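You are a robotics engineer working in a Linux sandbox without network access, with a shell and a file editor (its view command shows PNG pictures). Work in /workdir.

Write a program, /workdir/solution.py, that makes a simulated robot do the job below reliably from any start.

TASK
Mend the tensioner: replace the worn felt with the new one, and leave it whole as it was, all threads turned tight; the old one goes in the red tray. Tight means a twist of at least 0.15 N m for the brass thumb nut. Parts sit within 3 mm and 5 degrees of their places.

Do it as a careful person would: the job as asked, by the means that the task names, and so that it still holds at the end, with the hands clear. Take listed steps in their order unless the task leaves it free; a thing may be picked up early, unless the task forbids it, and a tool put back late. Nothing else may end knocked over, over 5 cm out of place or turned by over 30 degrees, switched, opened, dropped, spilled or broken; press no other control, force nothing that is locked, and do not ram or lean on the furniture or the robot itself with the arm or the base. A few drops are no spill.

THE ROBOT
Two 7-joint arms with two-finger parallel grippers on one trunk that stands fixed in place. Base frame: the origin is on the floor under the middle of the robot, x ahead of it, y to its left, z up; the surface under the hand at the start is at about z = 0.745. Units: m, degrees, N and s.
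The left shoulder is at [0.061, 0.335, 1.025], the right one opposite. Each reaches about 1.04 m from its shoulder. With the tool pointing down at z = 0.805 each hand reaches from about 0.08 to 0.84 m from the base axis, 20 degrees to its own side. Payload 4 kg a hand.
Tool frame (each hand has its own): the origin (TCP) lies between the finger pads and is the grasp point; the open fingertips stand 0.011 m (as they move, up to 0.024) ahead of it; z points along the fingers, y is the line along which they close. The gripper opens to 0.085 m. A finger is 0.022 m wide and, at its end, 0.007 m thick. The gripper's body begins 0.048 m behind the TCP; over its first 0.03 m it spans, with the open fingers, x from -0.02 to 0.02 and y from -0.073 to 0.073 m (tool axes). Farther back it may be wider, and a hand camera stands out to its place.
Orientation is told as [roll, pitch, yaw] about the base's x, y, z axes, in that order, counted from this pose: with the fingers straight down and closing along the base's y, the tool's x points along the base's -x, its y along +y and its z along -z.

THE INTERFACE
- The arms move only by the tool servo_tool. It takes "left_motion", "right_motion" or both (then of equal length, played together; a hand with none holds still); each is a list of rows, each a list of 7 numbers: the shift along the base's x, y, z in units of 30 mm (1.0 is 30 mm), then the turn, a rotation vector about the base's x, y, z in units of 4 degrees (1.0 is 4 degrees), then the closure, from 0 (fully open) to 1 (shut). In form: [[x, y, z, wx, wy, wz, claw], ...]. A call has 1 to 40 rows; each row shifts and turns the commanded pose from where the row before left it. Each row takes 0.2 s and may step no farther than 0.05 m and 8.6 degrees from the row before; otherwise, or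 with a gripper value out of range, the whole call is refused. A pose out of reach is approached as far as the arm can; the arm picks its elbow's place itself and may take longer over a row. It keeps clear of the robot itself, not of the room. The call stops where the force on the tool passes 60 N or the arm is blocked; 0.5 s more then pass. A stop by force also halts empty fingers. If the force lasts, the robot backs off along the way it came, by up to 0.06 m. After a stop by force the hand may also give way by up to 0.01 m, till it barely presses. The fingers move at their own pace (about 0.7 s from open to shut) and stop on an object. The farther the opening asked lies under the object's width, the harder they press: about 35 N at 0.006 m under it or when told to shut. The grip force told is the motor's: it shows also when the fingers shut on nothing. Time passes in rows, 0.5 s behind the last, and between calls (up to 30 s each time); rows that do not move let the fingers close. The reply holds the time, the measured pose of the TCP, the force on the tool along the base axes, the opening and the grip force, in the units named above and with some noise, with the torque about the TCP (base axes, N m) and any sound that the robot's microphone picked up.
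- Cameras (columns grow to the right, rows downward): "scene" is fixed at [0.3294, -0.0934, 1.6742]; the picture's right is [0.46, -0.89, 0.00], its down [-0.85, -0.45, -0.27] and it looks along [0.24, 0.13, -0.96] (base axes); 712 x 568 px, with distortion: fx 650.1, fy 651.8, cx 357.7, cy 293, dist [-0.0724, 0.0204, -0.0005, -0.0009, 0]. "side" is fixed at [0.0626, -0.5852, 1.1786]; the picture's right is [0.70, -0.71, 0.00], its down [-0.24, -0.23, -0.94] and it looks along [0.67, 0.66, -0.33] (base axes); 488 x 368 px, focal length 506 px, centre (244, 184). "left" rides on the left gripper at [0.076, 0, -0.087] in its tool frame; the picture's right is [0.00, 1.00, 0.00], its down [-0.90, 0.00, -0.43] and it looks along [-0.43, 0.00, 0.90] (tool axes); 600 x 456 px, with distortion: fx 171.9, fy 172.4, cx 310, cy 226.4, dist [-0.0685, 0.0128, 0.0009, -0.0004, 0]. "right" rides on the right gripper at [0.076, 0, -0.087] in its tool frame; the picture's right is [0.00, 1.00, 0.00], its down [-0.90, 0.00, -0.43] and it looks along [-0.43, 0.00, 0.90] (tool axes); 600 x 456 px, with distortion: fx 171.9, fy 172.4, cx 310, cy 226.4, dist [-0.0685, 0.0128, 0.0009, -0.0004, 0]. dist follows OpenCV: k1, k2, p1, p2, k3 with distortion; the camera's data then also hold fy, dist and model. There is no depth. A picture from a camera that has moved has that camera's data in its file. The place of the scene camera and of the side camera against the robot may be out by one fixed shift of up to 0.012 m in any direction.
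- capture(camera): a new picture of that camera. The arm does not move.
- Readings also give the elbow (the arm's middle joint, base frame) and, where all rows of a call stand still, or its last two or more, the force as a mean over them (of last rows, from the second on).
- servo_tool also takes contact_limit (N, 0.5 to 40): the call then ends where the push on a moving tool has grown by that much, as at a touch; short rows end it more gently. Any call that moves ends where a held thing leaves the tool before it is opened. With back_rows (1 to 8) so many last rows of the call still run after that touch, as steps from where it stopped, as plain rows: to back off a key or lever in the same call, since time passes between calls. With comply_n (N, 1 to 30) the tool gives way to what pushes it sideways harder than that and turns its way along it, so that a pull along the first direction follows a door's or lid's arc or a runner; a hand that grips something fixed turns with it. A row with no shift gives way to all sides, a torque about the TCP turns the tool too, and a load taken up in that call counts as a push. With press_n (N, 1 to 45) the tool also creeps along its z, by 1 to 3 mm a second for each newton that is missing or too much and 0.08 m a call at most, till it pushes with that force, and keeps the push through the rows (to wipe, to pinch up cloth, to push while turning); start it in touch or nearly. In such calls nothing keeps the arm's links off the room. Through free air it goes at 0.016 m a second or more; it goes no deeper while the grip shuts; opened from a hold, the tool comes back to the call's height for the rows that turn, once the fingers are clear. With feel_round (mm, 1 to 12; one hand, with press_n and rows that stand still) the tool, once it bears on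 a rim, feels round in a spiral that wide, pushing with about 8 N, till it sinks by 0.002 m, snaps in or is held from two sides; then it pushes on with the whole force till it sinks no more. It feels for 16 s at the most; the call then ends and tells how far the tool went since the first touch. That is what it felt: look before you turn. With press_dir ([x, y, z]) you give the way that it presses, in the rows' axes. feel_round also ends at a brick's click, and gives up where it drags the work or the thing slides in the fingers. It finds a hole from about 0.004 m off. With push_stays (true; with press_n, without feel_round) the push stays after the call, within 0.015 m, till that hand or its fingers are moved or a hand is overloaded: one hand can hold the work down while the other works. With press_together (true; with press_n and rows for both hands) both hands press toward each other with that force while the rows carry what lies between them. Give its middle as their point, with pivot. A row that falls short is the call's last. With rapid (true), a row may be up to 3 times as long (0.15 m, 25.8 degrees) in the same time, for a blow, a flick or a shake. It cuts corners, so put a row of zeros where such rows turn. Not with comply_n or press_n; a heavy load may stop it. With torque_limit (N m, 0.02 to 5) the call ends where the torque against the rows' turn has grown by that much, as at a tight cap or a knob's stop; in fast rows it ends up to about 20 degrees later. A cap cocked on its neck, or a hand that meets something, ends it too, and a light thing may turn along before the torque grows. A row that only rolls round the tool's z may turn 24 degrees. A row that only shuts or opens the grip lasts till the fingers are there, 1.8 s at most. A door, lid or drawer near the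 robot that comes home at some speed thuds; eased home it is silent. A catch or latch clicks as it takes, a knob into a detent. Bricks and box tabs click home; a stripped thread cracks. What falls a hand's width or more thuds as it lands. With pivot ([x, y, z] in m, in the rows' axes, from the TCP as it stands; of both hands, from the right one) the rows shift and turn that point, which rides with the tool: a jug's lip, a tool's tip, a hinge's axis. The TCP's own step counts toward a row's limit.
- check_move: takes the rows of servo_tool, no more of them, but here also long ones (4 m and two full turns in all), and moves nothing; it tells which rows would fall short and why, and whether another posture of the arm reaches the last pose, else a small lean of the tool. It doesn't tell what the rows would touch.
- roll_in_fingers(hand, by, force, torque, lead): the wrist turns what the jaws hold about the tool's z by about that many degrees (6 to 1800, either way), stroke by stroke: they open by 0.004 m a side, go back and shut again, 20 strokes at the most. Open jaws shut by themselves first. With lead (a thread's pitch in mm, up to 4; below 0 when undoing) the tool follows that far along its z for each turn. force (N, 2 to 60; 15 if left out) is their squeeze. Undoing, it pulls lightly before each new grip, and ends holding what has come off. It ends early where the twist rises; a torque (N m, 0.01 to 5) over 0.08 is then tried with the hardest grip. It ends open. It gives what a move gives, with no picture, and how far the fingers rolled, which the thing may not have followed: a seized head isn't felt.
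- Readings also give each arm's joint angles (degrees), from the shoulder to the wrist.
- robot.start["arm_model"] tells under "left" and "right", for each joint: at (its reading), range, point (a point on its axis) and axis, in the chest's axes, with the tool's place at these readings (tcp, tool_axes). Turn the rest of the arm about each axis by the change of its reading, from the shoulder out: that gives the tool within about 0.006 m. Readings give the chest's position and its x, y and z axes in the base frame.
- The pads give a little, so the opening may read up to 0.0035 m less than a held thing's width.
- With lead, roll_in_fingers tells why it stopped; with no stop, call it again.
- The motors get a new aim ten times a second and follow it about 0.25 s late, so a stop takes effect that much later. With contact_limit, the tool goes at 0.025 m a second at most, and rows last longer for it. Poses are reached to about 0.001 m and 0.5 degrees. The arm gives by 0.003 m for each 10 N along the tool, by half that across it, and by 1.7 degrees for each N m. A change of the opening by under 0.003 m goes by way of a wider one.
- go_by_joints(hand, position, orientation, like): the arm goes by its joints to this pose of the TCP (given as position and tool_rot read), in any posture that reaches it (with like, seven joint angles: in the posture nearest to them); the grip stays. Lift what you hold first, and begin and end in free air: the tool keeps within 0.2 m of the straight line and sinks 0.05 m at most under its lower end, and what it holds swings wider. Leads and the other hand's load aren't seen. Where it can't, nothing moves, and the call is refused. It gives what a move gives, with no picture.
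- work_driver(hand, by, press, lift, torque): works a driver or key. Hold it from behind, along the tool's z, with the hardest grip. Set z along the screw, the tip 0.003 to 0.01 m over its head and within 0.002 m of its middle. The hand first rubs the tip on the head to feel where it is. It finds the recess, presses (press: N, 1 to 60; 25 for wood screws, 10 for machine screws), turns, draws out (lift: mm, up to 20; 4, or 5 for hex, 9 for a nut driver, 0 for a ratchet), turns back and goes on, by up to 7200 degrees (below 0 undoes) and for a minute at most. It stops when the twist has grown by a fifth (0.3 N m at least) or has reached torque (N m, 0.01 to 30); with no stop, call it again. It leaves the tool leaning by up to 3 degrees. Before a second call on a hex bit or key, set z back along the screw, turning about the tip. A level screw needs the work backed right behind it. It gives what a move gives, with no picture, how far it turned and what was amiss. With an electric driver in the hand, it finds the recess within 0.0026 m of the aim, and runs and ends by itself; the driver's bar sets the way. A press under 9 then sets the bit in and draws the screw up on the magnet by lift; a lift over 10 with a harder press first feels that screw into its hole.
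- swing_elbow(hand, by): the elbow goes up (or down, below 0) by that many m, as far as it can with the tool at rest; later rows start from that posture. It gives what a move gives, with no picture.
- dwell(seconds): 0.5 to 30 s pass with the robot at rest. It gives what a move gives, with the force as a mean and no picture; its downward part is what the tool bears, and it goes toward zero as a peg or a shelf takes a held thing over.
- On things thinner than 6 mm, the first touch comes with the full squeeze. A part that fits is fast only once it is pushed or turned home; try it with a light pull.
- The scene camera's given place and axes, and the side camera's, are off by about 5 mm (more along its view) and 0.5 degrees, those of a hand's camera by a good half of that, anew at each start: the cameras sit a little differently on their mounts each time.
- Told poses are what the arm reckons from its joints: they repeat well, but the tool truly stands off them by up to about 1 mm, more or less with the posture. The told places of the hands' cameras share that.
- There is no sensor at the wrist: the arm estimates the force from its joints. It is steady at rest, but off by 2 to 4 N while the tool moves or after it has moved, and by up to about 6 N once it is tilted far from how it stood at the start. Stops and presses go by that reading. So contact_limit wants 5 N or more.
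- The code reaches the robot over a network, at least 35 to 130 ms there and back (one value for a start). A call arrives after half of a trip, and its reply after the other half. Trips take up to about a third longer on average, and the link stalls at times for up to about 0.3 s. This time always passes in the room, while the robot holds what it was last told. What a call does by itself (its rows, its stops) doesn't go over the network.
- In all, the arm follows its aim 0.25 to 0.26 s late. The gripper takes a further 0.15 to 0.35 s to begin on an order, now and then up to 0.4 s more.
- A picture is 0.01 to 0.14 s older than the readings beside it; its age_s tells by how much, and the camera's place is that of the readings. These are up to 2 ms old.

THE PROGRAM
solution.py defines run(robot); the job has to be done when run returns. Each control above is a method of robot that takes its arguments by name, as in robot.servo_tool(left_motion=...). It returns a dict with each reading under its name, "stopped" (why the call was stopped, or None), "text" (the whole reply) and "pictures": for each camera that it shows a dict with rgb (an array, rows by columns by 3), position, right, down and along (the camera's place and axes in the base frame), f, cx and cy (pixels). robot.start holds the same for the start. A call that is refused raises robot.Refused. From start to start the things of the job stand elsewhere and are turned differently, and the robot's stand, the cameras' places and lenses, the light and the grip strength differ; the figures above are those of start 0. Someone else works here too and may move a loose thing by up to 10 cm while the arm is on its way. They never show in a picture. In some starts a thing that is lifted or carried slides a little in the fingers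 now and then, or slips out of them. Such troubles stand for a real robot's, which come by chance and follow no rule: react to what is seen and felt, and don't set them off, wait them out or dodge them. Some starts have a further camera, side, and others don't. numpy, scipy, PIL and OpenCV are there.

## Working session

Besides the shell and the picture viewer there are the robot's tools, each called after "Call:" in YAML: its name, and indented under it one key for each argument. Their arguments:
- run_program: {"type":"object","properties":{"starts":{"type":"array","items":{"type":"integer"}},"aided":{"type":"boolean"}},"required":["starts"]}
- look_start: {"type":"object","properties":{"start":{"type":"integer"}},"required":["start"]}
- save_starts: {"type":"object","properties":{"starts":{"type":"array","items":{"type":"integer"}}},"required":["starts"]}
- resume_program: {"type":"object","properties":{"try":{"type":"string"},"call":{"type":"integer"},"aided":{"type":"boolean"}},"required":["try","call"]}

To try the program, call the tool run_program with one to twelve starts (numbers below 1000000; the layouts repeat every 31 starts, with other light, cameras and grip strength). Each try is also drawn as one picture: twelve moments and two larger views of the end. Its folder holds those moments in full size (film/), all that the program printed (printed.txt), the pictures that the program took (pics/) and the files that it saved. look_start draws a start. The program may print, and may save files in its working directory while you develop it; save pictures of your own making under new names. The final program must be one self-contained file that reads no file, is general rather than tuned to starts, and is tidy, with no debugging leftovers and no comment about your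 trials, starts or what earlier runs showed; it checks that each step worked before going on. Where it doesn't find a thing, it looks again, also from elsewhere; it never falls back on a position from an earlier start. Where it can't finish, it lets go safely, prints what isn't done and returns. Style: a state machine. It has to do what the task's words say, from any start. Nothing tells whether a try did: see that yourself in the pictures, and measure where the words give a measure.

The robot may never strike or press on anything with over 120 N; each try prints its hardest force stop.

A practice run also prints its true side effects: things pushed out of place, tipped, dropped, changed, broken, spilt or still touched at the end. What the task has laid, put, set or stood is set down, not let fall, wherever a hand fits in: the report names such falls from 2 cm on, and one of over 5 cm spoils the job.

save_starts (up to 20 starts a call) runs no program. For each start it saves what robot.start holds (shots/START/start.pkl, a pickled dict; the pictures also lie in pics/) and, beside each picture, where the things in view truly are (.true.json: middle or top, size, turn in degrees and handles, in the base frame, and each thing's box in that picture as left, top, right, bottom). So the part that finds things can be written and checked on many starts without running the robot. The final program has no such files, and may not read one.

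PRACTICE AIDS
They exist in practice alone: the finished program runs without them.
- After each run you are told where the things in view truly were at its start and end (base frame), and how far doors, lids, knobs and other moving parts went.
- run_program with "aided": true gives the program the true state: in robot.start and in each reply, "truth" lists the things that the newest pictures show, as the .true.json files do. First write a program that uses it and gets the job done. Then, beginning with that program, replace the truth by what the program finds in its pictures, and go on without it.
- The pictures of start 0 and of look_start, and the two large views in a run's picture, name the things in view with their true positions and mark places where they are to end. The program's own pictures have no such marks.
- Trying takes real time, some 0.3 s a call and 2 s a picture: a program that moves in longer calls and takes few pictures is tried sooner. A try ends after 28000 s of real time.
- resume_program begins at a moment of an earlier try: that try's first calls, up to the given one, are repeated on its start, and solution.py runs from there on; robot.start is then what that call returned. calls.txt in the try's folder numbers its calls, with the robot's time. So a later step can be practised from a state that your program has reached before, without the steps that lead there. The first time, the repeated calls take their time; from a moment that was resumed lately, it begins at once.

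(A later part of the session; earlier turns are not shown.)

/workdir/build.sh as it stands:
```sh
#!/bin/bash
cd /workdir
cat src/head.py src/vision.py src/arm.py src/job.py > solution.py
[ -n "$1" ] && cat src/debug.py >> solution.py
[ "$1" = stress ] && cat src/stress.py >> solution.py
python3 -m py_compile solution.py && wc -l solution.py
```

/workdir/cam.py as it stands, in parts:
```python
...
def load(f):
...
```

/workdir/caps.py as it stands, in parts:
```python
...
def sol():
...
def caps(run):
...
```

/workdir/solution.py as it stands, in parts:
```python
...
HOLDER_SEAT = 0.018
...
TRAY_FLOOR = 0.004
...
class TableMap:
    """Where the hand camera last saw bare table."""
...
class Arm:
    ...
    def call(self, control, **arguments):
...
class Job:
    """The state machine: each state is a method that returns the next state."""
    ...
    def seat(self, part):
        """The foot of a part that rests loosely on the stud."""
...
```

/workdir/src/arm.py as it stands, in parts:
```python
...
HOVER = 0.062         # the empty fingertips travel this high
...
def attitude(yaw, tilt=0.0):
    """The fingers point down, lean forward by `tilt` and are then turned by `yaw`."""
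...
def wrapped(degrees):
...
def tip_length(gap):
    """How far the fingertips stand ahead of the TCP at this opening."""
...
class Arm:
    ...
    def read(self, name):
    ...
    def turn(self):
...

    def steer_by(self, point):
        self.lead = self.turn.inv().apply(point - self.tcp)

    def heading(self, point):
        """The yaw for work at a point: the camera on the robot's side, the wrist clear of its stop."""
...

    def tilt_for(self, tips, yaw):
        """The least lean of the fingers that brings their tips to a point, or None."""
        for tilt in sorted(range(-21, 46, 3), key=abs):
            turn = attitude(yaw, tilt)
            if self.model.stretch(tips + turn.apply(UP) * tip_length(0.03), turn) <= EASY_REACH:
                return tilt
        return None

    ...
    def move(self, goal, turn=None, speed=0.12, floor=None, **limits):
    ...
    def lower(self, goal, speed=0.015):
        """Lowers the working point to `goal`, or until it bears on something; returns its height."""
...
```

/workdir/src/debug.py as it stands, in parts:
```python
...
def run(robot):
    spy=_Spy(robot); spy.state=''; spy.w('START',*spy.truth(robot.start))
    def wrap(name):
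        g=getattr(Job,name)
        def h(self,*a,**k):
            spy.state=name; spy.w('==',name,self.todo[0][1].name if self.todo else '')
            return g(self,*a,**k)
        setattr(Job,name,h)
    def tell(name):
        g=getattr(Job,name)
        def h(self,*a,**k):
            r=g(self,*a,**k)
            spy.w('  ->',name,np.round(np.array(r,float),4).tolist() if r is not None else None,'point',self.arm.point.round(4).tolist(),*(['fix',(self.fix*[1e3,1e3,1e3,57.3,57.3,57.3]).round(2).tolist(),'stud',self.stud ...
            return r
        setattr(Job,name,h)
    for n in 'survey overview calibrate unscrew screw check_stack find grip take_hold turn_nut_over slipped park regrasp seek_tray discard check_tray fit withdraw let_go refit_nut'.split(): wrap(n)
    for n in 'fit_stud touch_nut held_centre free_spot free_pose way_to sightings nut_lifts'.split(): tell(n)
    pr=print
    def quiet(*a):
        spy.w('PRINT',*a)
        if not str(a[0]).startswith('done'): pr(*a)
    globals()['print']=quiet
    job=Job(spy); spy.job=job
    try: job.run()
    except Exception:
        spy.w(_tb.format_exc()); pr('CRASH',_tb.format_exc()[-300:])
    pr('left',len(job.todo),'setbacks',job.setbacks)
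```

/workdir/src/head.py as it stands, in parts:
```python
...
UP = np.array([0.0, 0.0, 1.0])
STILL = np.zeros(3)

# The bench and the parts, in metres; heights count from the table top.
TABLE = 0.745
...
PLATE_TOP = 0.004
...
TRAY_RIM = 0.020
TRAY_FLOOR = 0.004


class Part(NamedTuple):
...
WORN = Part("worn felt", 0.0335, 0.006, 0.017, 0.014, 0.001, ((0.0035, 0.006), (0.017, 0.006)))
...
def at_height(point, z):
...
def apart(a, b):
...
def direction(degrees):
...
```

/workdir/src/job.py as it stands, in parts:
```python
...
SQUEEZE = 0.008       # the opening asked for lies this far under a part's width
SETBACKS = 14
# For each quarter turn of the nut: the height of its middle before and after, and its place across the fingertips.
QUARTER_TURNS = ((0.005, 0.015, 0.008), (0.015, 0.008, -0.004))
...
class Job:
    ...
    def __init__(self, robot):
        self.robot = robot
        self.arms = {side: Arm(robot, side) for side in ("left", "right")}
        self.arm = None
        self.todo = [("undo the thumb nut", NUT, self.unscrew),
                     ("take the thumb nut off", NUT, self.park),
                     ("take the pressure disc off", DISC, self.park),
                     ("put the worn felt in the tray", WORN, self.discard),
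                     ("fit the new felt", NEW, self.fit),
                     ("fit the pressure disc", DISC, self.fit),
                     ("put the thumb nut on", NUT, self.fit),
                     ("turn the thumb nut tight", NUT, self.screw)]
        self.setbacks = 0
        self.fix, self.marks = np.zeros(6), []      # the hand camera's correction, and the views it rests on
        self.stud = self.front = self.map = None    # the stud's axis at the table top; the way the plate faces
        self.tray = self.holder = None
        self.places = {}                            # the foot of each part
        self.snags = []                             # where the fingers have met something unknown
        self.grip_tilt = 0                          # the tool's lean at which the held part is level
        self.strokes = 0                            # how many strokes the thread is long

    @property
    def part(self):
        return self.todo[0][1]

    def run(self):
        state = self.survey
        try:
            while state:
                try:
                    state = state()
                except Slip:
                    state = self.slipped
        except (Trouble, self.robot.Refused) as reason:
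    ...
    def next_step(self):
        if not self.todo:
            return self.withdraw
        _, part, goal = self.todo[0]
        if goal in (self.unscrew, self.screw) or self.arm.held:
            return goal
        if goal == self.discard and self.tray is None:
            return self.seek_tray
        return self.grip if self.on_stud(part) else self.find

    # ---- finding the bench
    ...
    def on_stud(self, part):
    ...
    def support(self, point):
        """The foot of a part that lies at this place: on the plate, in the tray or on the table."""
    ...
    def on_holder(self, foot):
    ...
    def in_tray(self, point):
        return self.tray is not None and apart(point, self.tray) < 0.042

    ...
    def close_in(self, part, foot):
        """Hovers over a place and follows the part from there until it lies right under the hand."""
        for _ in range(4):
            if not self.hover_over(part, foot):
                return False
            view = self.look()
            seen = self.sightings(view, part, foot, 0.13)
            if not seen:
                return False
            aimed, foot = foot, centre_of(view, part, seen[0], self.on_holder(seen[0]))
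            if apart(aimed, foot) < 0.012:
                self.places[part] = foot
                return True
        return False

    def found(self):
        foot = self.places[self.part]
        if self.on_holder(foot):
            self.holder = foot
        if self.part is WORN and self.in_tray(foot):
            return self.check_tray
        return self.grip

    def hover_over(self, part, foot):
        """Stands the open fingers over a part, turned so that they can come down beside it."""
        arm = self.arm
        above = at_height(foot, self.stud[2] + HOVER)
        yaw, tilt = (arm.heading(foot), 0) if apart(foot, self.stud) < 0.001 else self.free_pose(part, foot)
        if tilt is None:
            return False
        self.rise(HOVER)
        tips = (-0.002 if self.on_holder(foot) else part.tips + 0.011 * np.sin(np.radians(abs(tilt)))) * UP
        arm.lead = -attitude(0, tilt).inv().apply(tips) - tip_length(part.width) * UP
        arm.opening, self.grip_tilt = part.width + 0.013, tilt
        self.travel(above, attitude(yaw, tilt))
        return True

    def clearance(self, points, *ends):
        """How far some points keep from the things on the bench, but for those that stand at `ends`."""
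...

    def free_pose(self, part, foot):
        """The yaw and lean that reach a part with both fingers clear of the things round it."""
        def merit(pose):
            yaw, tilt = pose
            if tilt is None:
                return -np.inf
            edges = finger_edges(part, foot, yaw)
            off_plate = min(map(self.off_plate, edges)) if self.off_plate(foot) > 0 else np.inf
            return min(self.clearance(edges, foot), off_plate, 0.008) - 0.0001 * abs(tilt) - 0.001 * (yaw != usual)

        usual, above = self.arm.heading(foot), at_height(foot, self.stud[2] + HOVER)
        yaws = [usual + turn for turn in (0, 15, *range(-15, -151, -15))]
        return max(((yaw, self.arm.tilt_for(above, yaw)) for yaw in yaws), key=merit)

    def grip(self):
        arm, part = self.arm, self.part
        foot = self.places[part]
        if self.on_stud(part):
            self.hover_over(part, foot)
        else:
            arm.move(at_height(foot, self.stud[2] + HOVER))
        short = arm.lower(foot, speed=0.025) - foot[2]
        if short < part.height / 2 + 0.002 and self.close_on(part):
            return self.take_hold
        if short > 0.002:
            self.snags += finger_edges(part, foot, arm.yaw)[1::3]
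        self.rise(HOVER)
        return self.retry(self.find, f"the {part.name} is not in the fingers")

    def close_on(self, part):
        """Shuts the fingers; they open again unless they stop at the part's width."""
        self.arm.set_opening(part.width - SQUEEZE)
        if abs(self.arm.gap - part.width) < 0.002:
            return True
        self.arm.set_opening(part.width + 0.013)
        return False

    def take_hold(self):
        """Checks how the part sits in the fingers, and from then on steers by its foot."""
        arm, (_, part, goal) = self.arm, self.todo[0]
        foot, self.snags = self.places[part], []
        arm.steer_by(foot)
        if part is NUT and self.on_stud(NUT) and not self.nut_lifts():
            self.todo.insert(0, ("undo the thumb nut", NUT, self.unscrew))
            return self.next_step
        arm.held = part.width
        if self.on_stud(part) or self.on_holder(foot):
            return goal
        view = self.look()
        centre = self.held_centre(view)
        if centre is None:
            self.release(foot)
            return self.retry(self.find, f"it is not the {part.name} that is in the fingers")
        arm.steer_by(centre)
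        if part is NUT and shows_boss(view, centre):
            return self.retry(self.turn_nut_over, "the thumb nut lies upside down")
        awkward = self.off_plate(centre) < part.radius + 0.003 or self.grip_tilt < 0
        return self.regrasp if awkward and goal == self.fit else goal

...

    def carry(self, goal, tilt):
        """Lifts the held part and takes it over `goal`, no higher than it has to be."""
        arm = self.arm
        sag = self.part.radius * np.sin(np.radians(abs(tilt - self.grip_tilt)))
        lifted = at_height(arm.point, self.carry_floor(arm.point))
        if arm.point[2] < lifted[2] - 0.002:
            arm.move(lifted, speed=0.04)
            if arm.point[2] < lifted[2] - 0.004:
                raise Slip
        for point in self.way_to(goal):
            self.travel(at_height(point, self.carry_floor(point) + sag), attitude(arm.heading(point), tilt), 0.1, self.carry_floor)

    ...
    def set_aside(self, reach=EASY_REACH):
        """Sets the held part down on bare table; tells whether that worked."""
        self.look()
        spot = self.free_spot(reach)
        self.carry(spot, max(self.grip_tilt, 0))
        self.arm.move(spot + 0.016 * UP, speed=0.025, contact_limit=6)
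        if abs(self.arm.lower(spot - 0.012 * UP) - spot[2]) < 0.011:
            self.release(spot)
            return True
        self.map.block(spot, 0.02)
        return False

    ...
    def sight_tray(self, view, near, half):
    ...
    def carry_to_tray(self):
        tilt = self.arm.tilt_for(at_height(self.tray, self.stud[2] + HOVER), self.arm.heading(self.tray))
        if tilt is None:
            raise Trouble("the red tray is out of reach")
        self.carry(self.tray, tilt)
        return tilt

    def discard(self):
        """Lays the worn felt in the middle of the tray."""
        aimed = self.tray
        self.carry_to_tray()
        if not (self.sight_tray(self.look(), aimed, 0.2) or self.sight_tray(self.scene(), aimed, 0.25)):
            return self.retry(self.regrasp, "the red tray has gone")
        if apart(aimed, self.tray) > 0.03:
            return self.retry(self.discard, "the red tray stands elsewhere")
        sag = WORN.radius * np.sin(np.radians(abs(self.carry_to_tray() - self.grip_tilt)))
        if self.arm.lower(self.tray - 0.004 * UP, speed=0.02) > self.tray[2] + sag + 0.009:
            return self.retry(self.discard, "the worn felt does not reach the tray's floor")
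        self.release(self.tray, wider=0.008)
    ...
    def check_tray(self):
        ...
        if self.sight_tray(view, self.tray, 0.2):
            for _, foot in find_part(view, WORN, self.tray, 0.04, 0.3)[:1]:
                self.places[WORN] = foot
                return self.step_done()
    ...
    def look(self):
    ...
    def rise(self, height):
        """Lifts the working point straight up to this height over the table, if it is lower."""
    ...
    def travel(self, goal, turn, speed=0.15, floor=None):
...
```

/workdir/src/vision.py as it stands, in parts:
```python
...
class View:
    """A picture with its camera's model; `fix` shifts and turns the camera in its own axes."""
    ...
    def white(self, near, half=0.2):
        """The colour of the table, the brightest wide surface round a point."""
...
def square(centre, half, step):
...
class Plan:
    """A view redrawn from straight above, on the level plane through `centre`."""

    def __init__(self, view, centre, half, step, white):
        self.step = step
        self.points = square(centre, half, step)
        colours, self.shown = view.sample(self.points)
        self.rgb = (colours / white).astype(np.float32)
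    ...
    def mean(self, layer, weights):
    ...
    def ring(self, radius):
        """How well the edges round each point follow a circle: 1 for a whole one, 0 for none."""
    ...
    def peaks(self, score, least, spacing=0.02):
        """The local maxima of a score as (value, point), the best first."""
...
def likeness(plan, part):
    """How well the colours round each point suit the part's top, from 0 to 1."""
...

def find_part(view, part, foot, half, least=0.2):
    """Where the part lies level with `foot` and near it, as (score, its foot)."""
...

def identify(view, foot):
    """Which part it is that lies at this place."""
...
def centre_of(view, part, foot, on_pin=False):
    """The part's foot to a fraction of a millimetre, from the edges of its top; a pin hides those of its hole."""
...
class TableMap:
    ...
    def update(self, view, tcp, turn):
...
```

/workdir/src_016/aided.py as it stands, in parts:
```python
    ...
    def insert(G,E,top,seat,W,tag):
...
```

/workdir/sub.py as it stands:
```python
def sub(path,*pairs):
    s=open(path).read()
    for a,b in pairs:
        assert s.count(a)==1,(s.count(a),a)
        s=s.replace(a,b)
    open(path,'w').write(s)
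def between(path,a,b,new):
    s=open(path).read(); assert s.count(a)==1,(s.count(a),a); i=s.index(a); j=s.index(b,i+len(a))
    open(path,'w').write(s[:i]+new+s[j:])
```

View /workdir/v/a.png

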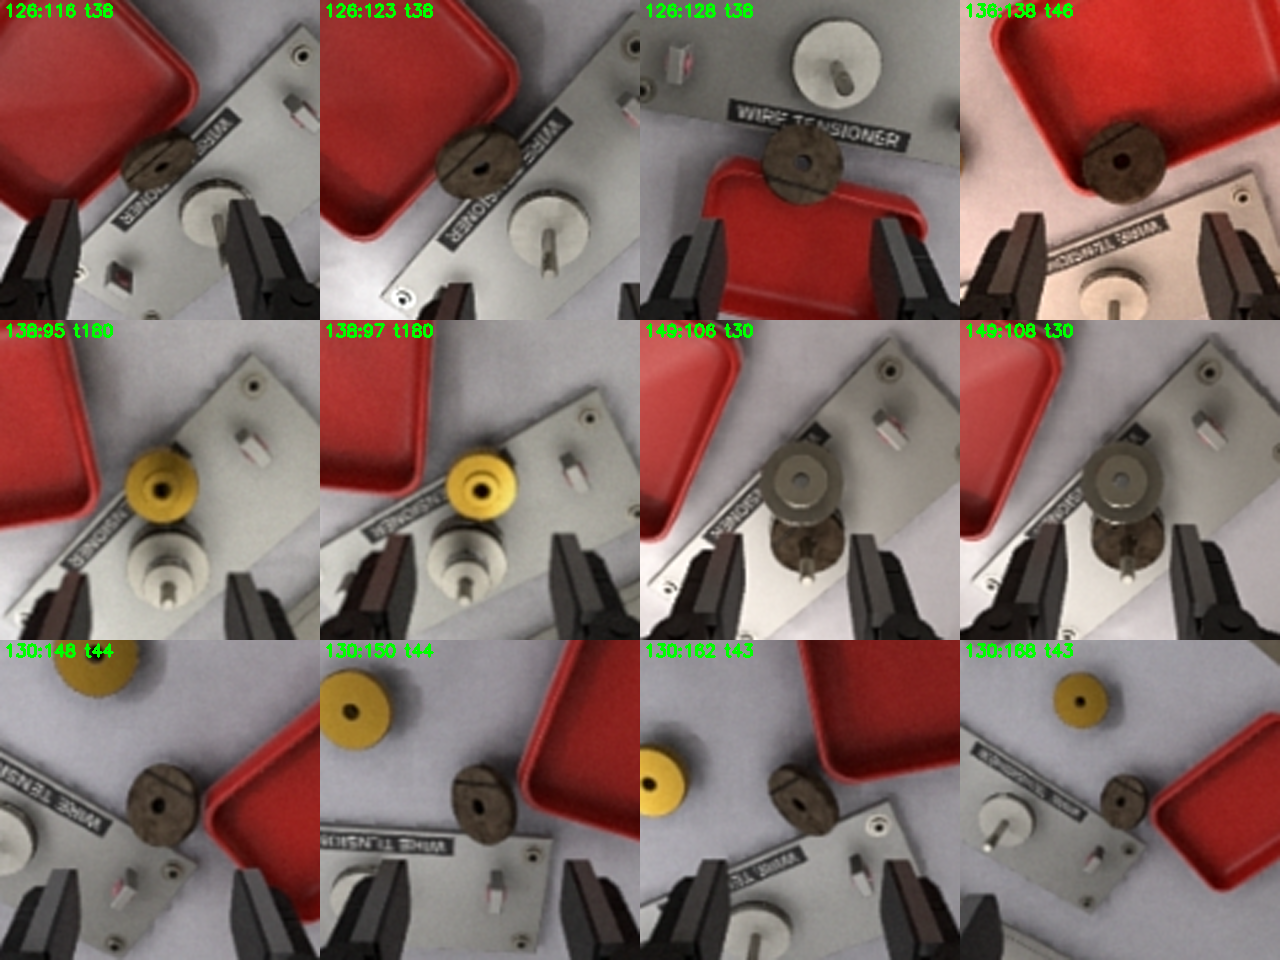

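```bash
cd /workdir && cat > v/slipstat.py <<'EOF'
import sys,re,glob
tot=0
for run in sys.argv[1:]:
    try: L=open(run+'/log.txt').read().split('\n')
    except: continue
    tot+=1; st=''
    for i,l in enumerate(L):
        if l.startswith('== slipped'):
            prev=[x for x in L[:i] if re.match(r'\d+ \d',x)]
            if 'INJECTED' in L[i-1]: continue
            a,b=prev[-2],prev[-1]
            P=lambda x:[float(v) for v in re.search(r' p \[(.*?)\]',x).group(1).split(',')]
            nm={'thumb nut':'nut','pressure disc':'disc','worn felt':'worn','new felt':'new'}[l[11:]]
            land=None
            for x in [b]+L[i:i+8]:
                m=re.search(nm+r' \[(.*?)\] t(\d+)',x)
                if m: land=m.group(0)
            d=[round(1000*(y-x)) for x,y in zip(P(a),P(b))]
            print(run[5:],st,nm,'move',d,'CL' if 'contact_limit' in b else '',land)
        elif l.startswith('== '): st=l.split()[1]
print(tot,'runs')
EOF
python3 v/slipstat.py runs/015_* runs/016_* runs/017_* runs/019_* runs/020_* runs/023_*
```

```text
015_start15 fit nut move [0, 0, 37]  nut [0.583, 0.013, 0.751] t0
015_start2 fit disc move [0, 0, 36]  disc [0.599, -0.053, 0.753] t0
015_start5 park disc move [0, 0, 33]  disc [0.67, 0.11, 0.772] t0
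016_start18 park nut move [-88, 1, -18]  nut [0.655, 0.159, 0.751] t180
016_start18 regrasp nut move [-3, 1, 18]  nut [0.633, 0.146, 0.751] t180
016_start20 fit disc move [87, -73, 15]  disc [0.62, 0.153, 0.755] t9
016_start20 regrasp disc move [0, -1, 41]  disc [0.668, 0.252, 0.753] t0
016_start22 fit nut move [85, 3, 16]  nut [0.569, 0.166, 0.751] t0
016_start26 park disc move [4, 146, -18]  disc [0.673, 0.157, 0.753] t0
016_start5 fit disc move [0, 0, 36]  disc [0.582, 0.169, 0.753] t0
016_start7 fit new move [32, -190, 16]  new [0.599, 0.173, 0.748] t0
016_start7 fit new move [-1, 0, 19]  new [0.6, 0.173, 0.748] t0
017_start18 discard worn move [-52, -199, -15]  worn [0.689, 0.039, 0.748] t0
017_start20 discard worn move [-30, -123, -9]  worn [0.661, 0.073, 0.753] t0
019_start23 park disc move [0, 0, 33]  disc [0.67, 0.11, 0.772] t0
019_start23 park disc move [0, -1, 33]  disc [0.67, 0.11, 0.772] t0
019_start23 park disc move [-89, 66, -16]  disc [0.614, 0.152, 0.753] t0
019_start64 fit disc move [83, 80, 14]  disc [0.638, -0.025, 0.753] t0
020_start62 discard worn move [-37, -140, -9]  worn [0.655, -0.043, 0.765] t54
020_start65 discard worn move [-14, -52, -3]  worn [0.714, 0.025, 0.753] t180
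020_start66 park disc move [0, 0, 33]  disc [0.62, 0.16, 0.772] t0
020_start70 fit disc move [0, 0, 36]  disc [0.631, 0.127, 0.753] t0
020_start74 park nut move [-93, -40, -16]  nut [0.623, 0.18, 0.752] t6
023_start150 park nut move [0, 1, 12]  nut [0.732, -0.026, 0.754] t22
023_start152 turn_nut_over nut move [0, 0, 36]  nut [0.633, -0.195, 0.751] t180
63 runs
```

```bash
cd /workdir && cp -r src src_023 && python3 - <<'EOF'
from caps import *
for a in caps('runs/023_start130'):
    if a['n']==150: print([t for t in a['truth'] if 'worn' in t['name']])
EOF
cat > /tmp/e.py <<'EOF'
import sys; sys.path.insert(0,'/workdir')
from sub import *
sub('src/vision.py',
('''    """A view redrawn from straight above, on the level plane through `centre`."""

    def __init__(self, view, centre, half, step, white):
        self.step = step
        self.points = square(centre, half, step)
''','''    """A view redrawn from straight above, on the plane through `centre` that is level or turned by `lean`."""

    def __init__(self, view, centre, half, step, white, lean=LEVEL):
        self.step = step
        self.points = centre + square(STILL, half, step) @ lean.as_matrix().T
'''))
between('src/vision.py','def find_part(','def identify(','''def part_scores(view, part, foot, half, white, lean=LEVEL):
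    """A plan at the height of the part's top, and how well each of its points suits that top's middle."""
    plans = {rise: Plan(view, foot + rise * lean.apply(UP), half + 0.022, 0.001, white, lean) for _, rise in part.rings}
    weights = np.sqrt([radius for radius, _ in part.rings])
    fit = np.average([plans[rise].ring(radius) for radius, rise in part.rings], axis=0, weights=weights)
    return plans[part.height], fit * likeness(plans[part.height], part)


def find_part(view, part, foot, half, least=0.2):
    """Where the part lies level with `foot` and near it, as (score, its foot)."""
    top, scores = part_scores(view, part, foot, half, view.white(at_height(foot, TABLE)))
    return [(score, point - part.height * UP) for score, point in top.peaks(scores, least, 0.01) if apart(point, foot) <= half]


def fit_lean(views, part, ground):
    """How the part leans whose lowest edge is near `ground`, as (score, its foot, yaw, tilt)."""
    whites = [view.white(at_height(ground, TABLE)) for view in views]
    fits = []
    for yaw, tilt in [(0, 0)] + [(yaw, tilt) for tilt in (10, 20, 30, 40, 50, 60) for yaw in range(0, 360, 20)]:
        lean = attitude(yaw, tilt)
        foot = ground + part.radius * np.sin(np.radians(tilt)) * UP
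        tops, scores = zip(*(part_scores(view, part, foot, 0.012, white, lean) for view, white in zip(views, whites)))
        for score, point in tops[0].peaks(np.mean(scores, axis=0), 0.1)[:1]:
            fits.append((score, point - part.height * lean.apply(UP), yaw, tilt))
    return max(fits, key=lambda fit: fit[0], default=(0, ground, 0, 0))


''')
sub('src/head.py',('STILL = np.zeros(3)\n','STILL = np.zeros(3)\nLEVEL = Rotation.identity()\n'))
EOF
python3 /tmp/e.py
cat > v/t10.py <<'EOF'
import sys,time; sys.path.insert(0,'/workdir')
from caps import *
S=sol()
N={S.NUT:'brass thumb nut',S.DISC:'sprung pressure disc',S.WORN:'worn felt',S.NEW:'new felt'}
for arg in sys.argv[1:]:
  run,ns=arg.split(':'); ns=[int(n) for n in ns.split(',')]; last={}; V=[]
  for a in caps('runs/'+run):
    last.update(a['T'])
    if a['n'] in ns:
      V.append(S.View(load(a['file']),a['fix'])); p=[q for q in N if q.name==a['part']][0]; t=last[N[p]]; b=a
  c=np.array(t['centre']); g=S.at_height(c+[0.003,-0.003,0],b['stud'][2]+0.002)
  print(arg,t['centre'],t['tilt'],'stud az',round(np.degrees(np.arctan2(*(b['stud']-c)[1::-1]))),'tray az',round(np.degrees(np.arctan2(*(np.array(last['red tray']['centre'])-c)[1::-1]))))
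  for vs in [V]+[[v] for v in V]:
    t0=time.time(); s,f,y,tl=S.fit_lean(vs,p,g); m=f+S.attitude(y,tl).apply(S.UP)*p.height/2
    print('   ',len(vs),'s %.2f'%s,(1000*(m-c)).round(),y,tl,'flat %.2f'%max([0]+[s for s,_ in S.find_part(vs[0],p,g,0.015,0.05)]),'%.1fs'%(time.time()-t0))
EOF
python3 v/t10.py 023_start126:116,128 023_start136:138,141 023_start138:97,103 023_start149:108,112 023_start130:148,162
```

```text
[{'name': 'worn felt', 'centre': [0.691, -0.18, 0.758], 'size': [0.034, 0.034, 0.006], 'yaw': -117.0, 'tilt': 44, 'foot_top_z': [0.742, 0.775]}]
023_start126:116,128 [0.679, 0.065, 0.762] 38 stud az -9 tray az -167
    2 s 0.51 [-1. -0. -2.] 160 30 flat 0.36 0.9s
    1 s 0.57 [-0. -1. -2.] 160 30 flat 0.36 0.5s
    1 s 0.59 [-0.  0.  2.] 160 40 flat 0.43 0.5s
023_start136:138,141 [0.601, 0.196, 0.763] 46 stud az -27 tray az 140
    2 s 0.81 [ 2.  0. -2.] 0 40 flat 0.63 0.9s
    1 s 0.81 [ 2.  0. -2.] 0 40 flat 0.63 0.5s
    1 s 0.80 [ 2.  0. -2.] 0 40 flat 0.66 0.5s
023_start138:97,103 [0.695, 0.083, 0.756] 180 stud az -43 tray az -152
    2 s 0.90 [0. 1. 1.] 100 10 flat 0.89 0.8s
    1 s 0.90 [-1.  1.  1.] 160 10 flat 0.89 0.4s
    1 s 0.91 [0. 1. 1.] 100 10 flat 0.89 0.4s
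023_start149:108,112 [0.698, 0.08, 0.765] 30 stud az -42 tray az -156
    2 s 0.39 [-1.  0. -1.] 320 40 flat 0.16 1.3s
    1 s 0.28 [ -3.  11. -13.] 300 60 flat 0.16 0.6s
    1 s 0.69 [ 0. -1. -3.] 320 30 flat 0.59 0.6s
023_start130:148,162 [0.692, -0.179, 0.758] 43 stud az -89 tray az 78
    2 s 0.55 [-0. -0.  0.] 40 30 flat 0.54 0.9s
    1 s 0.81 [-1. -0.  4.] 40 50 flat 0.54 0.5s
    1 s 0.69 [-1.  4.  7.] 60 40 flat 0.31 0.5s
```

```bash
cd /workdir && cat v/t6.py; python3 - <<'EOF'
from caps import *
S=sol()
for a in caps('runs/023_start149'):
    if a['n'] in (106,108,112):
        v=S.View(load(a['file']),a['fix']); f=np.array([0.698,0.08,0.765]); lean=S.attitude(320,30); f=f-lean.apply(S.UP)*0.0075
        w=v.white(S.at_height(f,S.TABLE)); top,sc=S.part_scores(v,S.DISC,f,0.004,w,lean); lk=S.likeness(top,S.DISC)
        fit=sc/np.maximum(lk,1e-6); c=len(sc)//2
        print(a['n'],sc[c-3:c+4,c-3:c+4].max().round(2),lk[c-3:c+4,c-3:c+4].max().round(2)); print(top.light[c-5:c+6,c-6:c+7].round(2)[2:9])
EOF
```

```text
import sys; sys.path.insert(0,'/workdir')
import glob,numpy as np,collections
from caps import *
S=sol()
N={S.NUT:'brass thumb nut',S.DISC:'sprung pressure disc',S.WORN:'worn felt',S.NEW:'new felt'}
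res=collections.defaultdict(list); col=collections.defaultdict(list)
for r in sorted(glob.glob('runs/01[5679]_*')):
    for a in caps(r):
        if a['cam']=='scene' or a['state'] not in('find','grip','take_hold','fit','calibrate','slipped','check_tray'): continue
        p=[q for q in N if q.name==a['part']][0]; t=a['T'].get(N[p])
        if not t or t['tilt']>8: continue
        foot=np.array(t['centre'])-p.height/2*S.UP
        if S.apart(foot,a['point'])>0.02: continue
        v=S.View(load(a['file']),a['fix'])
        for q in N:
            f=S.find_part(v,q,foot,0.005 if q is p else 0.014,0.02)
            res[(p.name,q.name)].append((f[0][0] if f else 0,a['file'][5:]))
        P=S.Plan(v,foot+p.height*S.UP,0.012,0.001,v.white(S.at_height(foot,S.TABLE)))
        col[p.name].append((P.zone(P.light,0.005,0.009)[12,12],P.zone(P.yellow,0.005,0.009)[12,12]))
for k in sorted(res):
    s=sorted(res[k]); print(k,len(s),np.percentile([x for x,_ in s],[0,2,10,50,90,100]).round(2),[x for _,x in (s[:3] if k[0]==k[1] else s[-1:])])
for k in col: print(k,'light,yellow',np.percentile(col[k],[0,2,50,98,100],axis=0).T.round(2).tolist())
106 0.4 0.82
[[0.45 0.45 0.45 0.45 0.4  0.36 0.38 0.44 0.46 0.46 0.46 0.46 0.45]
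 [0.45 0.45 0.45 0.39 0.31 0.35 0.4  0.43 0.45 0.45 0.46 0.45 0.44]
 [0.45 0.45 0.43 0.31 0.28 0.39 0.43 0.43 0.44 0.44 0.45 0.44 0.44]
 [0.44 0.45 0.42 0.23 0.3  0.4  0.41 0.41 0.42 0.44 0.45 0.44 0.44]
 [0.44 0.45 0.43 0.24 0.3  0.39 0.41 0.4  0.4  0.42 0.44 0.44 0.44]
 [0.44 0.45 0.46 0.32 0.28 0.36 0.4  0.39 0.4  0.44 0.44 0.44 0.45]
 [0.44 0.44 0.47 0.42 0.34 0.33 0.36 0.39 0.42 0.45 0.46 0.45 0.45]]
108 0.12 0.3
[[0.45 0.45 0.44 0.44 0.39 0.37 0.44 0.48 0.45 0.44 0.44 0.43 0.43]
 [0.45 0.45 0.43 0.35 0.33 0.39 0.47 0.5  0.46 0.45 0.44 0.43 0.43]
 [0.45 0.45 0.4  0.3  0.38 0.48 0.46 0.44 0.44 0.45 0.44 0.43 0.43]
 [0.45 0.46 0.39 0.29 0.4  0.45 0.43 0.43 0.43 0.44 0.44 0.44 0.43]
 [0.44 0.45 0.41 0.31 0.38 0.43 0.42 0.41 0.42 0.44 0.44 0.43 0.44]
 [0.44 0.44 0.43 0.34 0.35 0.4  0.4  0.4  0.42 0.43 0.43 0.42 0.44]
 [0.45 0.44 0.45 0.42 0.37 0.35 0.37 0.41 0.43 0.44 0.45 0.43 0.43]]
112 0.7 1.0
[[0.44 0.43 0.41 0.39 0.34 0.32 0.32 0.36 0.41 0.44 0.43 0.42 0.42]
 [0.43 0.43 0.38 0.32 0.24 0.2  0.21 0.27 0.36 0.42 0.43 0.42 0.42]
 [0.43 0.42 0.35 0.24 0.17 0.17 0.16 0.21 0.3  0.39 0.43 0.43 0.42]
 [0.43 0.4  0.33 0.19 0.11 0.14 0.14 0.18 0.27 0.37 0.42 0.43 0.43]
 [0.42 0.4  0.33 0.19 0.12 0.14 0.16 0.21 0.3  0.38 0.43 0.43 0.43]
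 [0.43 0.41 0.37 0.27 0.19 0.18 0.21 0.28 0.36 0.41 0.43 0.43 0.43]
 [0.43 0.43 0.42 0.37 0.32 0.31 0.32 0.36 0.41 0.43 0.43 0.43 0.43]]
```

```bash
cd /workdir && cat > /tmp/e.py <<'EOF'
import sys; sys.path.insert(0,'/workdir')
from sub import *
sub('src/arm.py',
('''    def steer_by(self, point):''','''    @property
    def tilt(self):
        return -self.aim_turn.as_euler("xyz", degrees=True)[1]

    def steer_by(self, point):'''),
('''    def tilt_for(self, tips, yaw):
        """The least lean of the fingers that brings their tips to a point, or None."""
        for tilt in sorted(range(-21, 46, 3), key=abs):
''','''    def tilt_for(self, tips, yaw, wanted=0):
        """The lean of the fingers, as near to `wanted` as may be, that brings their tips to a point; or None."""
        for tilt in sorted(range(-21, 46, 3), key=lambda tilt: abs(tilt - min(wanted, 21))):
'''))
sub('src/job.py',
('SETBACKS = 14\n','SETBACKS = 20\nYAWS = (0, 15, *range(-15, -151, -15))      # the turns from its usual heading that the wrist allows\n'),
('''        self.snags = []                             # where the fingers have met something unknown
''','''        self.lean = None                            # yaw and tilt of the part in view, if it does not lie flat
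        self.misses, self.snags = 0, []             # grips that failed, and where the fingers met something
'''),
('''        """Hovers over a place and follows the part from there until it lies right under the hand."""
''','''        """Hovers over a place and follows the part from there until it lies right under the hand."""
        self.lean = None
'''),
('''            if not seen:
                return False
            aimed, foot = foot, centre_of(view, part, seen[0], self.on_holder(seen[0]))
            if apart(aimed, foot) < 0.012:
                self.places[part] = foot
                return True
        return False
''','''            aimed, foot = foot, centre_of(view, part, seen[0], self.on_holder(seen[0])) if seen else foot
            if apart(aimed, foot) < 0.012:
                self.places[part] = foot
                return self.crowded(foot) and self.examine(part, foot, view) or bool(seen)
        return False

    def crowded(self, foot):
        return not self.on_holder(foot) and self.clearance([foot]) < 0.028

    def examine(self, part, foot, view):
        """A part may lean on the things round it; views from more sides tell whether it does, and how."""
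        arm, views = self.arm, [view]
        above = at_height(foot, self.stud[2] + HOVER)
        for yaw in sorted(arm.heading(foot) - np.array([0, 60, 120]), key=lambda yaw: abs(wrapped(yaw - arm.yaw)))[1:]:
            tilt = arm.tilt_for(above, yaw)
            if tilt is not None:
                self.travel(above, attitude(yaw, tilt))
                views.append(self.look())
        if self.tray is not None and apart(self.tray, foot) < 0.1:
            self.sight_tray(views[-1], self.tray, 0.12)
        score, fitted, yaw, tilt = fit_lean(views, part, at_height(foot, self.stud[2] + PLATE_TOP / 2))
        seen = score > 0.33 and apart(fitted, self.stud) > 0.014
        if seen and tilt > 10:
            self.lean = yaw, tilt
            self.places[part] = fitted - 0.004 * attitude(yaw, tilt).apply(direction(0))
        elif seen:
            self.places[part] = self.support(fitted)
        return self.hover_over(part, self.places[part]) and seen
'''),
('''        if self.on_holder(foot):
            self.holder = foot
        if self.part is WORN and self.in_tray(foot):
            return self.check_tray
        return self.grip
''','''        if self.on_holder(foot):
            self.holder = foot
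            return self.grip
        if self.part is WORN and self.in_tray(foot) and not self.lean:
            return self.check_tray
        return self.drag if self.misses >= 2 else self.grip
'''),
('''        tips = (-0.002 if self.on_holder(foot) else part.tips + 0.011 * np.sin(np.radians(abs(tilt)))) * UP
        arm.lead = -attitude(0, tilt).inv().apply(tips) - tip_length(part.width) * UP
        arm.opening, self.grip_tilt = part.width + 0.013, tilt
''','''        tips = part.tips if self.lean else -0.002 if self.on_holder(foot) else part.tips + 0.011 * np.sin(np.radians(abs(tilt)))
        arm.lead = -attitude(0, tilt).inv().apply(tips * UP) - tip_length(part.width) * UP
        arm.opening, self.grip_tilt = part.width + 0.013, tilt - self.part_tilt(yaw)
'''),
('''    def free_pose(self, part, foot):
        """The yaw and lean that reach a part with both fingers clear of the things round it."""
''','''    def part_tilt(self, yaw):
        """How far the part in view leans toward this yaw."""
        return self.lean[1] * np.cos(np.radians(yaw - self.lean[0])) if self.lean else 0

    def free_pose(self, part, foot):
        """The yaw and lean that reach a part with both fingers clear, or square to it if it leans."""
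'''),
('''                return -np.inf
            edges =''','''                return -np.inf
            if self.lean:
                return abs(self.part_tilt(yaw))
            edges ='''),
('''        yaws = [usual + turn for turn in (0, 15, *range(-15, -151, -15))]
        return max(((yaw, self.arm.tilt_for(above, yaw)) for yaw in yaws), key=merit)
''','''        return max(((yaw, self.arm.tilt_for(above, yaw, self.part_tilt(yaw))) for yaw in usual + np.array(YAWS)), key=merit)
'''),
('''        if self.on_stud(part):
            self.hover_over(part, foot)
''','''        if self.on_stud(part):
            self.lean = None
            self.hover_over(part, foot)
'''),
('''        if short < part.height / 2 + 0.002 and self.close_on(part):
            return self.take_hold
''','''        if short < part.height / 2 + (0.006 if self.lean else 0.002) and self.close_on(part):
            return self.take_hold
        self.misses += 1
'''),
('''    def close_on(self, part):''','''    def drag(self):
        """Draws a part that the fingers cannot get round into the open, with the shut fingertips pressed on it."""
        def room(way):
            if self.in_tray(foot):
                return -apart(foot + 0.03 * way, self.tray)
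            return sum(min(self.clearance([foot + out * way]), 0.035) for out in (0.01, 0.02, 0.03, 0.04))

        arm, foot = self.arm, self.places[self.part]
        self.misses, self.snags = 0, []
        ways = [way for way in direction(np.arange(0.0, 360.0, 15.0)) if -0.02 < (foot + 0.03 * way - self.stud) @ self.front < 0.11]
        way = max(ways, key=room, default=self.front)
        arm.lead, arm.opening = -tip_length(0) * UP, 0
        arm.move(at_height(foot, self.stud[2] + HOVER))
        arm.lower(foot, speed=0.025)
        arm.move(arm.point - 0.002 * UP)
        arm.move(arm.aim + arm.turn.apply(arm.lead) + 0.03 * way, speed=0.025, contact_limit=15)
        self.places[self.part] = self.support(arm.point)
        self.rise(HOVER)
        return self.find

    def close_on(self, part):'''),
('        if abs(self.arm.gap - part.width) < 0.002:','        if -0.003 < self.arm.gap - part.width < 0.002:'),
('''        foot, self.snags = self.places[part], []
''','''        foot, self.misses, self.snags = self.places[part], 0, []
'''),
('''            return goal
        view = self.look()
''','''            return goal
        if self.lean:
            return self.regrasp if goal == self.fit else goal
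        view = self.look()
'''),
('''    def carry(self, goal, tilt):
        """Lifts the held part and takes it over `goal`, no higher than it has to be."""
        arm = self.arm
        sag = self.part.radius * np.sin(np.radians(abs(tilt - self.grip_tilt)))
''','''    def sag(self, tilt):
        """How far the held part's edge hangs under its foot at this lean of the fingers."""
        return self.part.radius * np.sin(np.radians(abs(tilt - self.grip_tilt)))

    def carry(self, goal, tilt):
        """Lifts the held part and takes it over `goal`, no higher than it has to be."""
        arm, sag = self.arm, self.sag(tilt)
'''),
('''        self.carry(spot, max(self.grip_tilt, 0))
        self.arm.move(spot + 0.016 * UP, speed=0.025, contact_limit=6)
        if abs(self.arm.lower(spot - 0.012 * UP) - spot[2]) < 0.011:
''','''        self.carry(spot, np.clip(self.grip_tilt, 0, 30))
        self.arm.move(spot + 0.016 * UP, speed=0.025, contact_limit=6)
        if -0.011 < self.arm.lower(spot - 0.012 * UP) - spot[2] < 0.011 + self.sag(self.arm.tilt):
'''),
('''        self.carry(self.tray, tilt)
        return tilt
''','''        self.carry(self.tray, tilt)
'''),
('''        sag = WORN.radius * np.sin(np.radians(abs(self.carry_to_tray() - self.grip_tilt)))
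        if self.arm.lower(self.tray - 0.004 * UP, speed=0.02) > self.tray[2] + sag + 0.009:
''','''        self.carry_to_tray()
        if self.arm.lower(self.tray - 0.004 * UP, speed=0.02) > self.tray[2] + self.sag(self.arm.tilt) + 0.009:
'''),
('''            for _, foot in find_part(view, WORN, self.tray, 0.04, 0.3)[:1]:
''','''            for _, foot in find_part(view, WORN, self.tray, TRAY_INSIDE, 0.3)[:1]:
'''),
('apart(point, self.tray) < 0.042','apart(point, self.tray) < TRAY_INSIDE'),
)
sub('src/head.py',('TRAY_FLOOR = 0.004\n','TRAY_FLOOR = 0.004\nTRAY_INSIDE = 0.042    # a part this near to the tray\'s middle lies in it\n'))
sub('src/debug.py',("find grip take_hold","find grip drag take_hold"),
("    pr=print\n","""    _fl=fit_lean
    def fl(*a):
        r=_fl(*a); spy.w('  -> fit_lean',len(a[0]),round(float(r[0]),2),r[1].round(4).tolist(),r[2:]); return r
    globals()['fit_lean']=fl
    pr=print
"""))
EOF
python3 /tmp/e.py && ./build.sh debug && grep -n "^11[0-6] \|INJ" runs/023_start126/log.txt | cut -c1-80; sed -n 112,115p runs/023_start126/calls.txt
```

```text
1329 solution.py
139:110 235.0 servo 11 {'contact_limit': 6} p [0.7192, 0.0583, 0.7828] r [0.1, 0
140:111 236.2 servo 1  p [0.7192, 0.0585, 0.7828] r [0.1, 0.2, -47.5] F [1.7, -2
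143:112 238.1 servo 6  p [0.7194, 0.0591, 0.822] r [0.1, 0.2, -47.4] F [1.4, -3.
145:113 239.8 servo 3  p [0.6744, 0.0659, 0.821] r [0.0, -0.1, -48.5] F [2.0, -4
146:PRINT done INJECTED DROP
148:114 241.0 servo 1  p [0.6744, 0.0658, 0.821] r [0.0, -0.1, -48.5] F [1.6, -4
149:115 242.0 servo 2  p [0.6738, 0.0658, 0.8304] r [0.0, -0.1, -48.5] F [1.5, -
150:116 CAP left
112 238.1 s servo_tool
113 239.8 s servo_tool
114 241.0 s servo_tool
115 242.0 s servo_tool
```

```bash
cd /workdir && cat > resume2.py <<'EOF'
"""resume2.py RUN:call[:steps] ... -> solution.py that restores the job's state at those slips (practice only)"""
import sys,pickle,subprocess,re
from caps import *
subprocess.run(['./build.sh','debug'])
table=[]
for arg in sys.argv[1:]:
    run,n,*k=arg.split(':'); n=int(n); k=int(k[0]) if k else 1; run='runs/'+run
    C=[a for a in caps(run)]; c=[a for a in C if a['n']>n and a['cam']!='scene'][0]
    s=pickle.load(open('shots/0/start.pkl','rb'))
    L=open(run+'/log.txt').read().split('\n'); i=[j for j,l in enumerate(L) if l.startswith('%d '%n)][0]
    done=sum(l.startswith('PRINT done:') for l in L[:i]); T={}
    for a in C:
        if a['n']<=c['n']: T.update(a['T'])
    pos=[float(v) for v in re.search(r' p \[(.*?)\]',L[i]).group(1).split(',')]
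    names={'NUT':'brass thumb nut','DISC':'sprung pressure disc','WORN':'worn felt','NEW':'new felt'}
    table.append(dict(side=c['cam'],pos=pos,fix=c['fix'].tolist(),stud=c['stud'].tolist(),front=c['front'].tolist(),done=done,k=k,
       tray=T['red tray']['centre'],holder=T['felt holder']['centre'],places={p:T[q]['centre'] for p,q in names.items()}))
    am={k:{a:np.array(b).tolist() for a,b in v.items()} if isinstance(v,dict) else v for k,v in s['arm_model'].items()}
open('solution.py','a').write(f'''
_run=run
def run(robot):
    robot.start.setdefault('arm_model',{am!r})
    t=min({table!r},key=lambda t:np.linalg.norm(np.array(robot.start[t['side']+'_position'])-t['pos']))
    def survey(self):
        self.arm=self.arms[t['side']]; self.fix=np.array(t['fix']); self.stud=np.array(t['stud']); self.front=np.array(t['front'])
        self.map=TableMap(self.stud); self.strokes=18
        self.tray=at_height(t['tray'],TABLE+TRAY_FLOOR); self.holder=at_height(t['holder'],TABLE+HOLDER_SEAT)
        self.todo=self.todo[t['done']:t['done']+t['k']]
        for p,c in t['places'].items():
            p=globals()[p]; c=np.array(c)
            self.places[p]=self.seat(p) if apart(c,self.stud)<0.003 else self.holder if apart(c,self.holder)<0.003 else self.support(c)
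        if t['done']<4: self.places[self.part]=self.seat(self.part)
        arm=self.arm; arm.opening=arm.gap; arm.lead=-(tip_length(0.03)+0.0015)*UP
        return self.slipped
    Job.survey=survey
    _run(robot)
''')
EOF
python3 resume2.py 023_start126:113 023_start136:133 023_start138:92 023_start149:103 023_start130:145
```

```text
1329 solution.py
```

Call:
resume_program:
  try: "023_start126"
  call: 113
  aided: true

```text
start 126: the program ran to its end; ended at 343 s after 62 calls; force stops 0; side effects: none; picture: runs/024_start126/film.png
truly, at the start (base frame, m): new felt middle [0.686, 0.207, 0.766], turned -63.0 degrees; sprung pressure disc middle [0.72, 0.06, 0.772], turned -90.0 degrees; brass thumb nut middle [0.72, 0.06, 0.786], turned -90.0 degrees; worn felt middle [0.72, 0.06, 0.762], turned -90.0 degrees; scrap dish top [0.63, 0.055, 0.749], turned -94.0 degrees; coil turns tester middle [0.665, -0.393, 0.802], turned 0.0 degrees; tester power slider middle [0.615, -0.47, 0.783], slid to 0.0 (shut 0.0, open 0.018); red tray middle [0.63, 0.055, 0.755], turned -94.0 degrees; felt holder middle [0.686, 0.207, 0.759], turned -63.0 degrees
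truly, at the end (base frame, m): new felt middle [0.686, 0.207, 0.766], turned -63.0 degrees; sprung pressure disc middle [0.604, 0.232, 0.753], turned -79.0 degrees; brass thumb nut middle [0.609, 0.172, 0.751], turned 34.0 degrees; worn felt middle [0.62, 0.055, 0.752], turned 29.0 degrees; scrap dish top [0.624, 0.05, 0.749], turned -93.0 degrees; red tray middle [0.624, 0.05, 0.755], turned -93.0 degrees; felt holder middle [0.686, 0.207, 0.759], turned -63.0 degrees; tensioner leaflet middle [0.886, 0.115, 0.878], turned -82.0 degrees; tester power slider middle [0.615, -0.47, 0.783], slid to 0.0 (shut 0.0, open 0.018); coil turns tester middle [0.665, -0.393, 0.802], turned 0.0 degrees
truly, parts that move: tester power slider slides from 0 (shut) to 18 (open) mm: 0 at the start, 0 to 0 on the way, 0 at the end
the worn felt slipped out; trying again
the worn felt is not in the fingers; trying again
the worn felt slipped out; trying again
the worn felt slipped out; trying again
left 0 setbacks 4
```

Call:
resume_program:
  try: "023_start138"
  call: 92
  aided: true

```text
start 138: the program ran to its end; ended at 309 s after 61 calls; force stops 0; side effects: none; picture: runs/025_start138/film.png
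truly, at the start (base frame, m): new felt middle [0.605, 0.216, 0.766], turned -81.0 degrees; sprung pressure disc middle [0.72, 0.06, 0.772], turned -90.0 degrees; brass thumb nut middle [0.72, 0.06, 0.786], turned -90.0 degrees; worn felt middle [0.72, 0.06, 0.762], turned -90.0 degrees; scrap dish top [0.622, 0.045, 0.749], turned -128.0 degrees; red tray middle [0.622, 0.045, 0.755], turned -128.0 degrees; coil turns tester middle [0.665, -0.393, 0.802], turned 0.0 degrees; felt holder middle [0.605, 0.216, 0.759], turned -81.0 degrees; tester power slider middle [0.615, -0.47, 0.783], slid to 0.0 (shut 0.0, open 0.018); blue test button middle [0.689, -0.47, 0.776], slid to -0.0 (shut 0.0, open 0.003)
truly, at the end (base frame, m): new felt middle [0.605, 0.216, 0.766], turned -81.0 degrees; sprung pressure disc middle [0.72, 0.06, 0.772], turned -90.0 degrees; brass thumb nut middle [0.724, 0.195, 0.751], turned -150.0 degrees; worn felt middle [0.72, 0.06, 0.762], turned -90.0 degrees; scrap dish top [0.621, 0.044, 0.749], turned -128.0 degrees; felt holder middle [0.605, 0.216, 0.759], turned -81.0 degrees; red tray middle [0.621, 0.044, 0.755], turned -128.0 degrees; tensioner leaflet middle [0.883, 0.089, 0.878], turned -85.0 degrees; tester power slider middle [0.615, -0.47, 0.783], slid to 0.0 (shut 0.0, open 0.018); coil turns tester middle [0.665, -0.393, 0.802], turned 0.0 degrees
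truly, parts that move: tester power slider slides from 0 (shut) to 18 (open) mm: 0 at the start, 0 to 0 on the way, 0 at the end; blue test button slides from 0 (shut) to 3 (open) mm: -0 at the start, -0 to -0 on the way, -0 at the end
the thumb nut slipped out; trying again
the thumb nut is not in the fingers; trying again
the thumb nut is not in the fingers; trying again
left 0 setbacks 3
```

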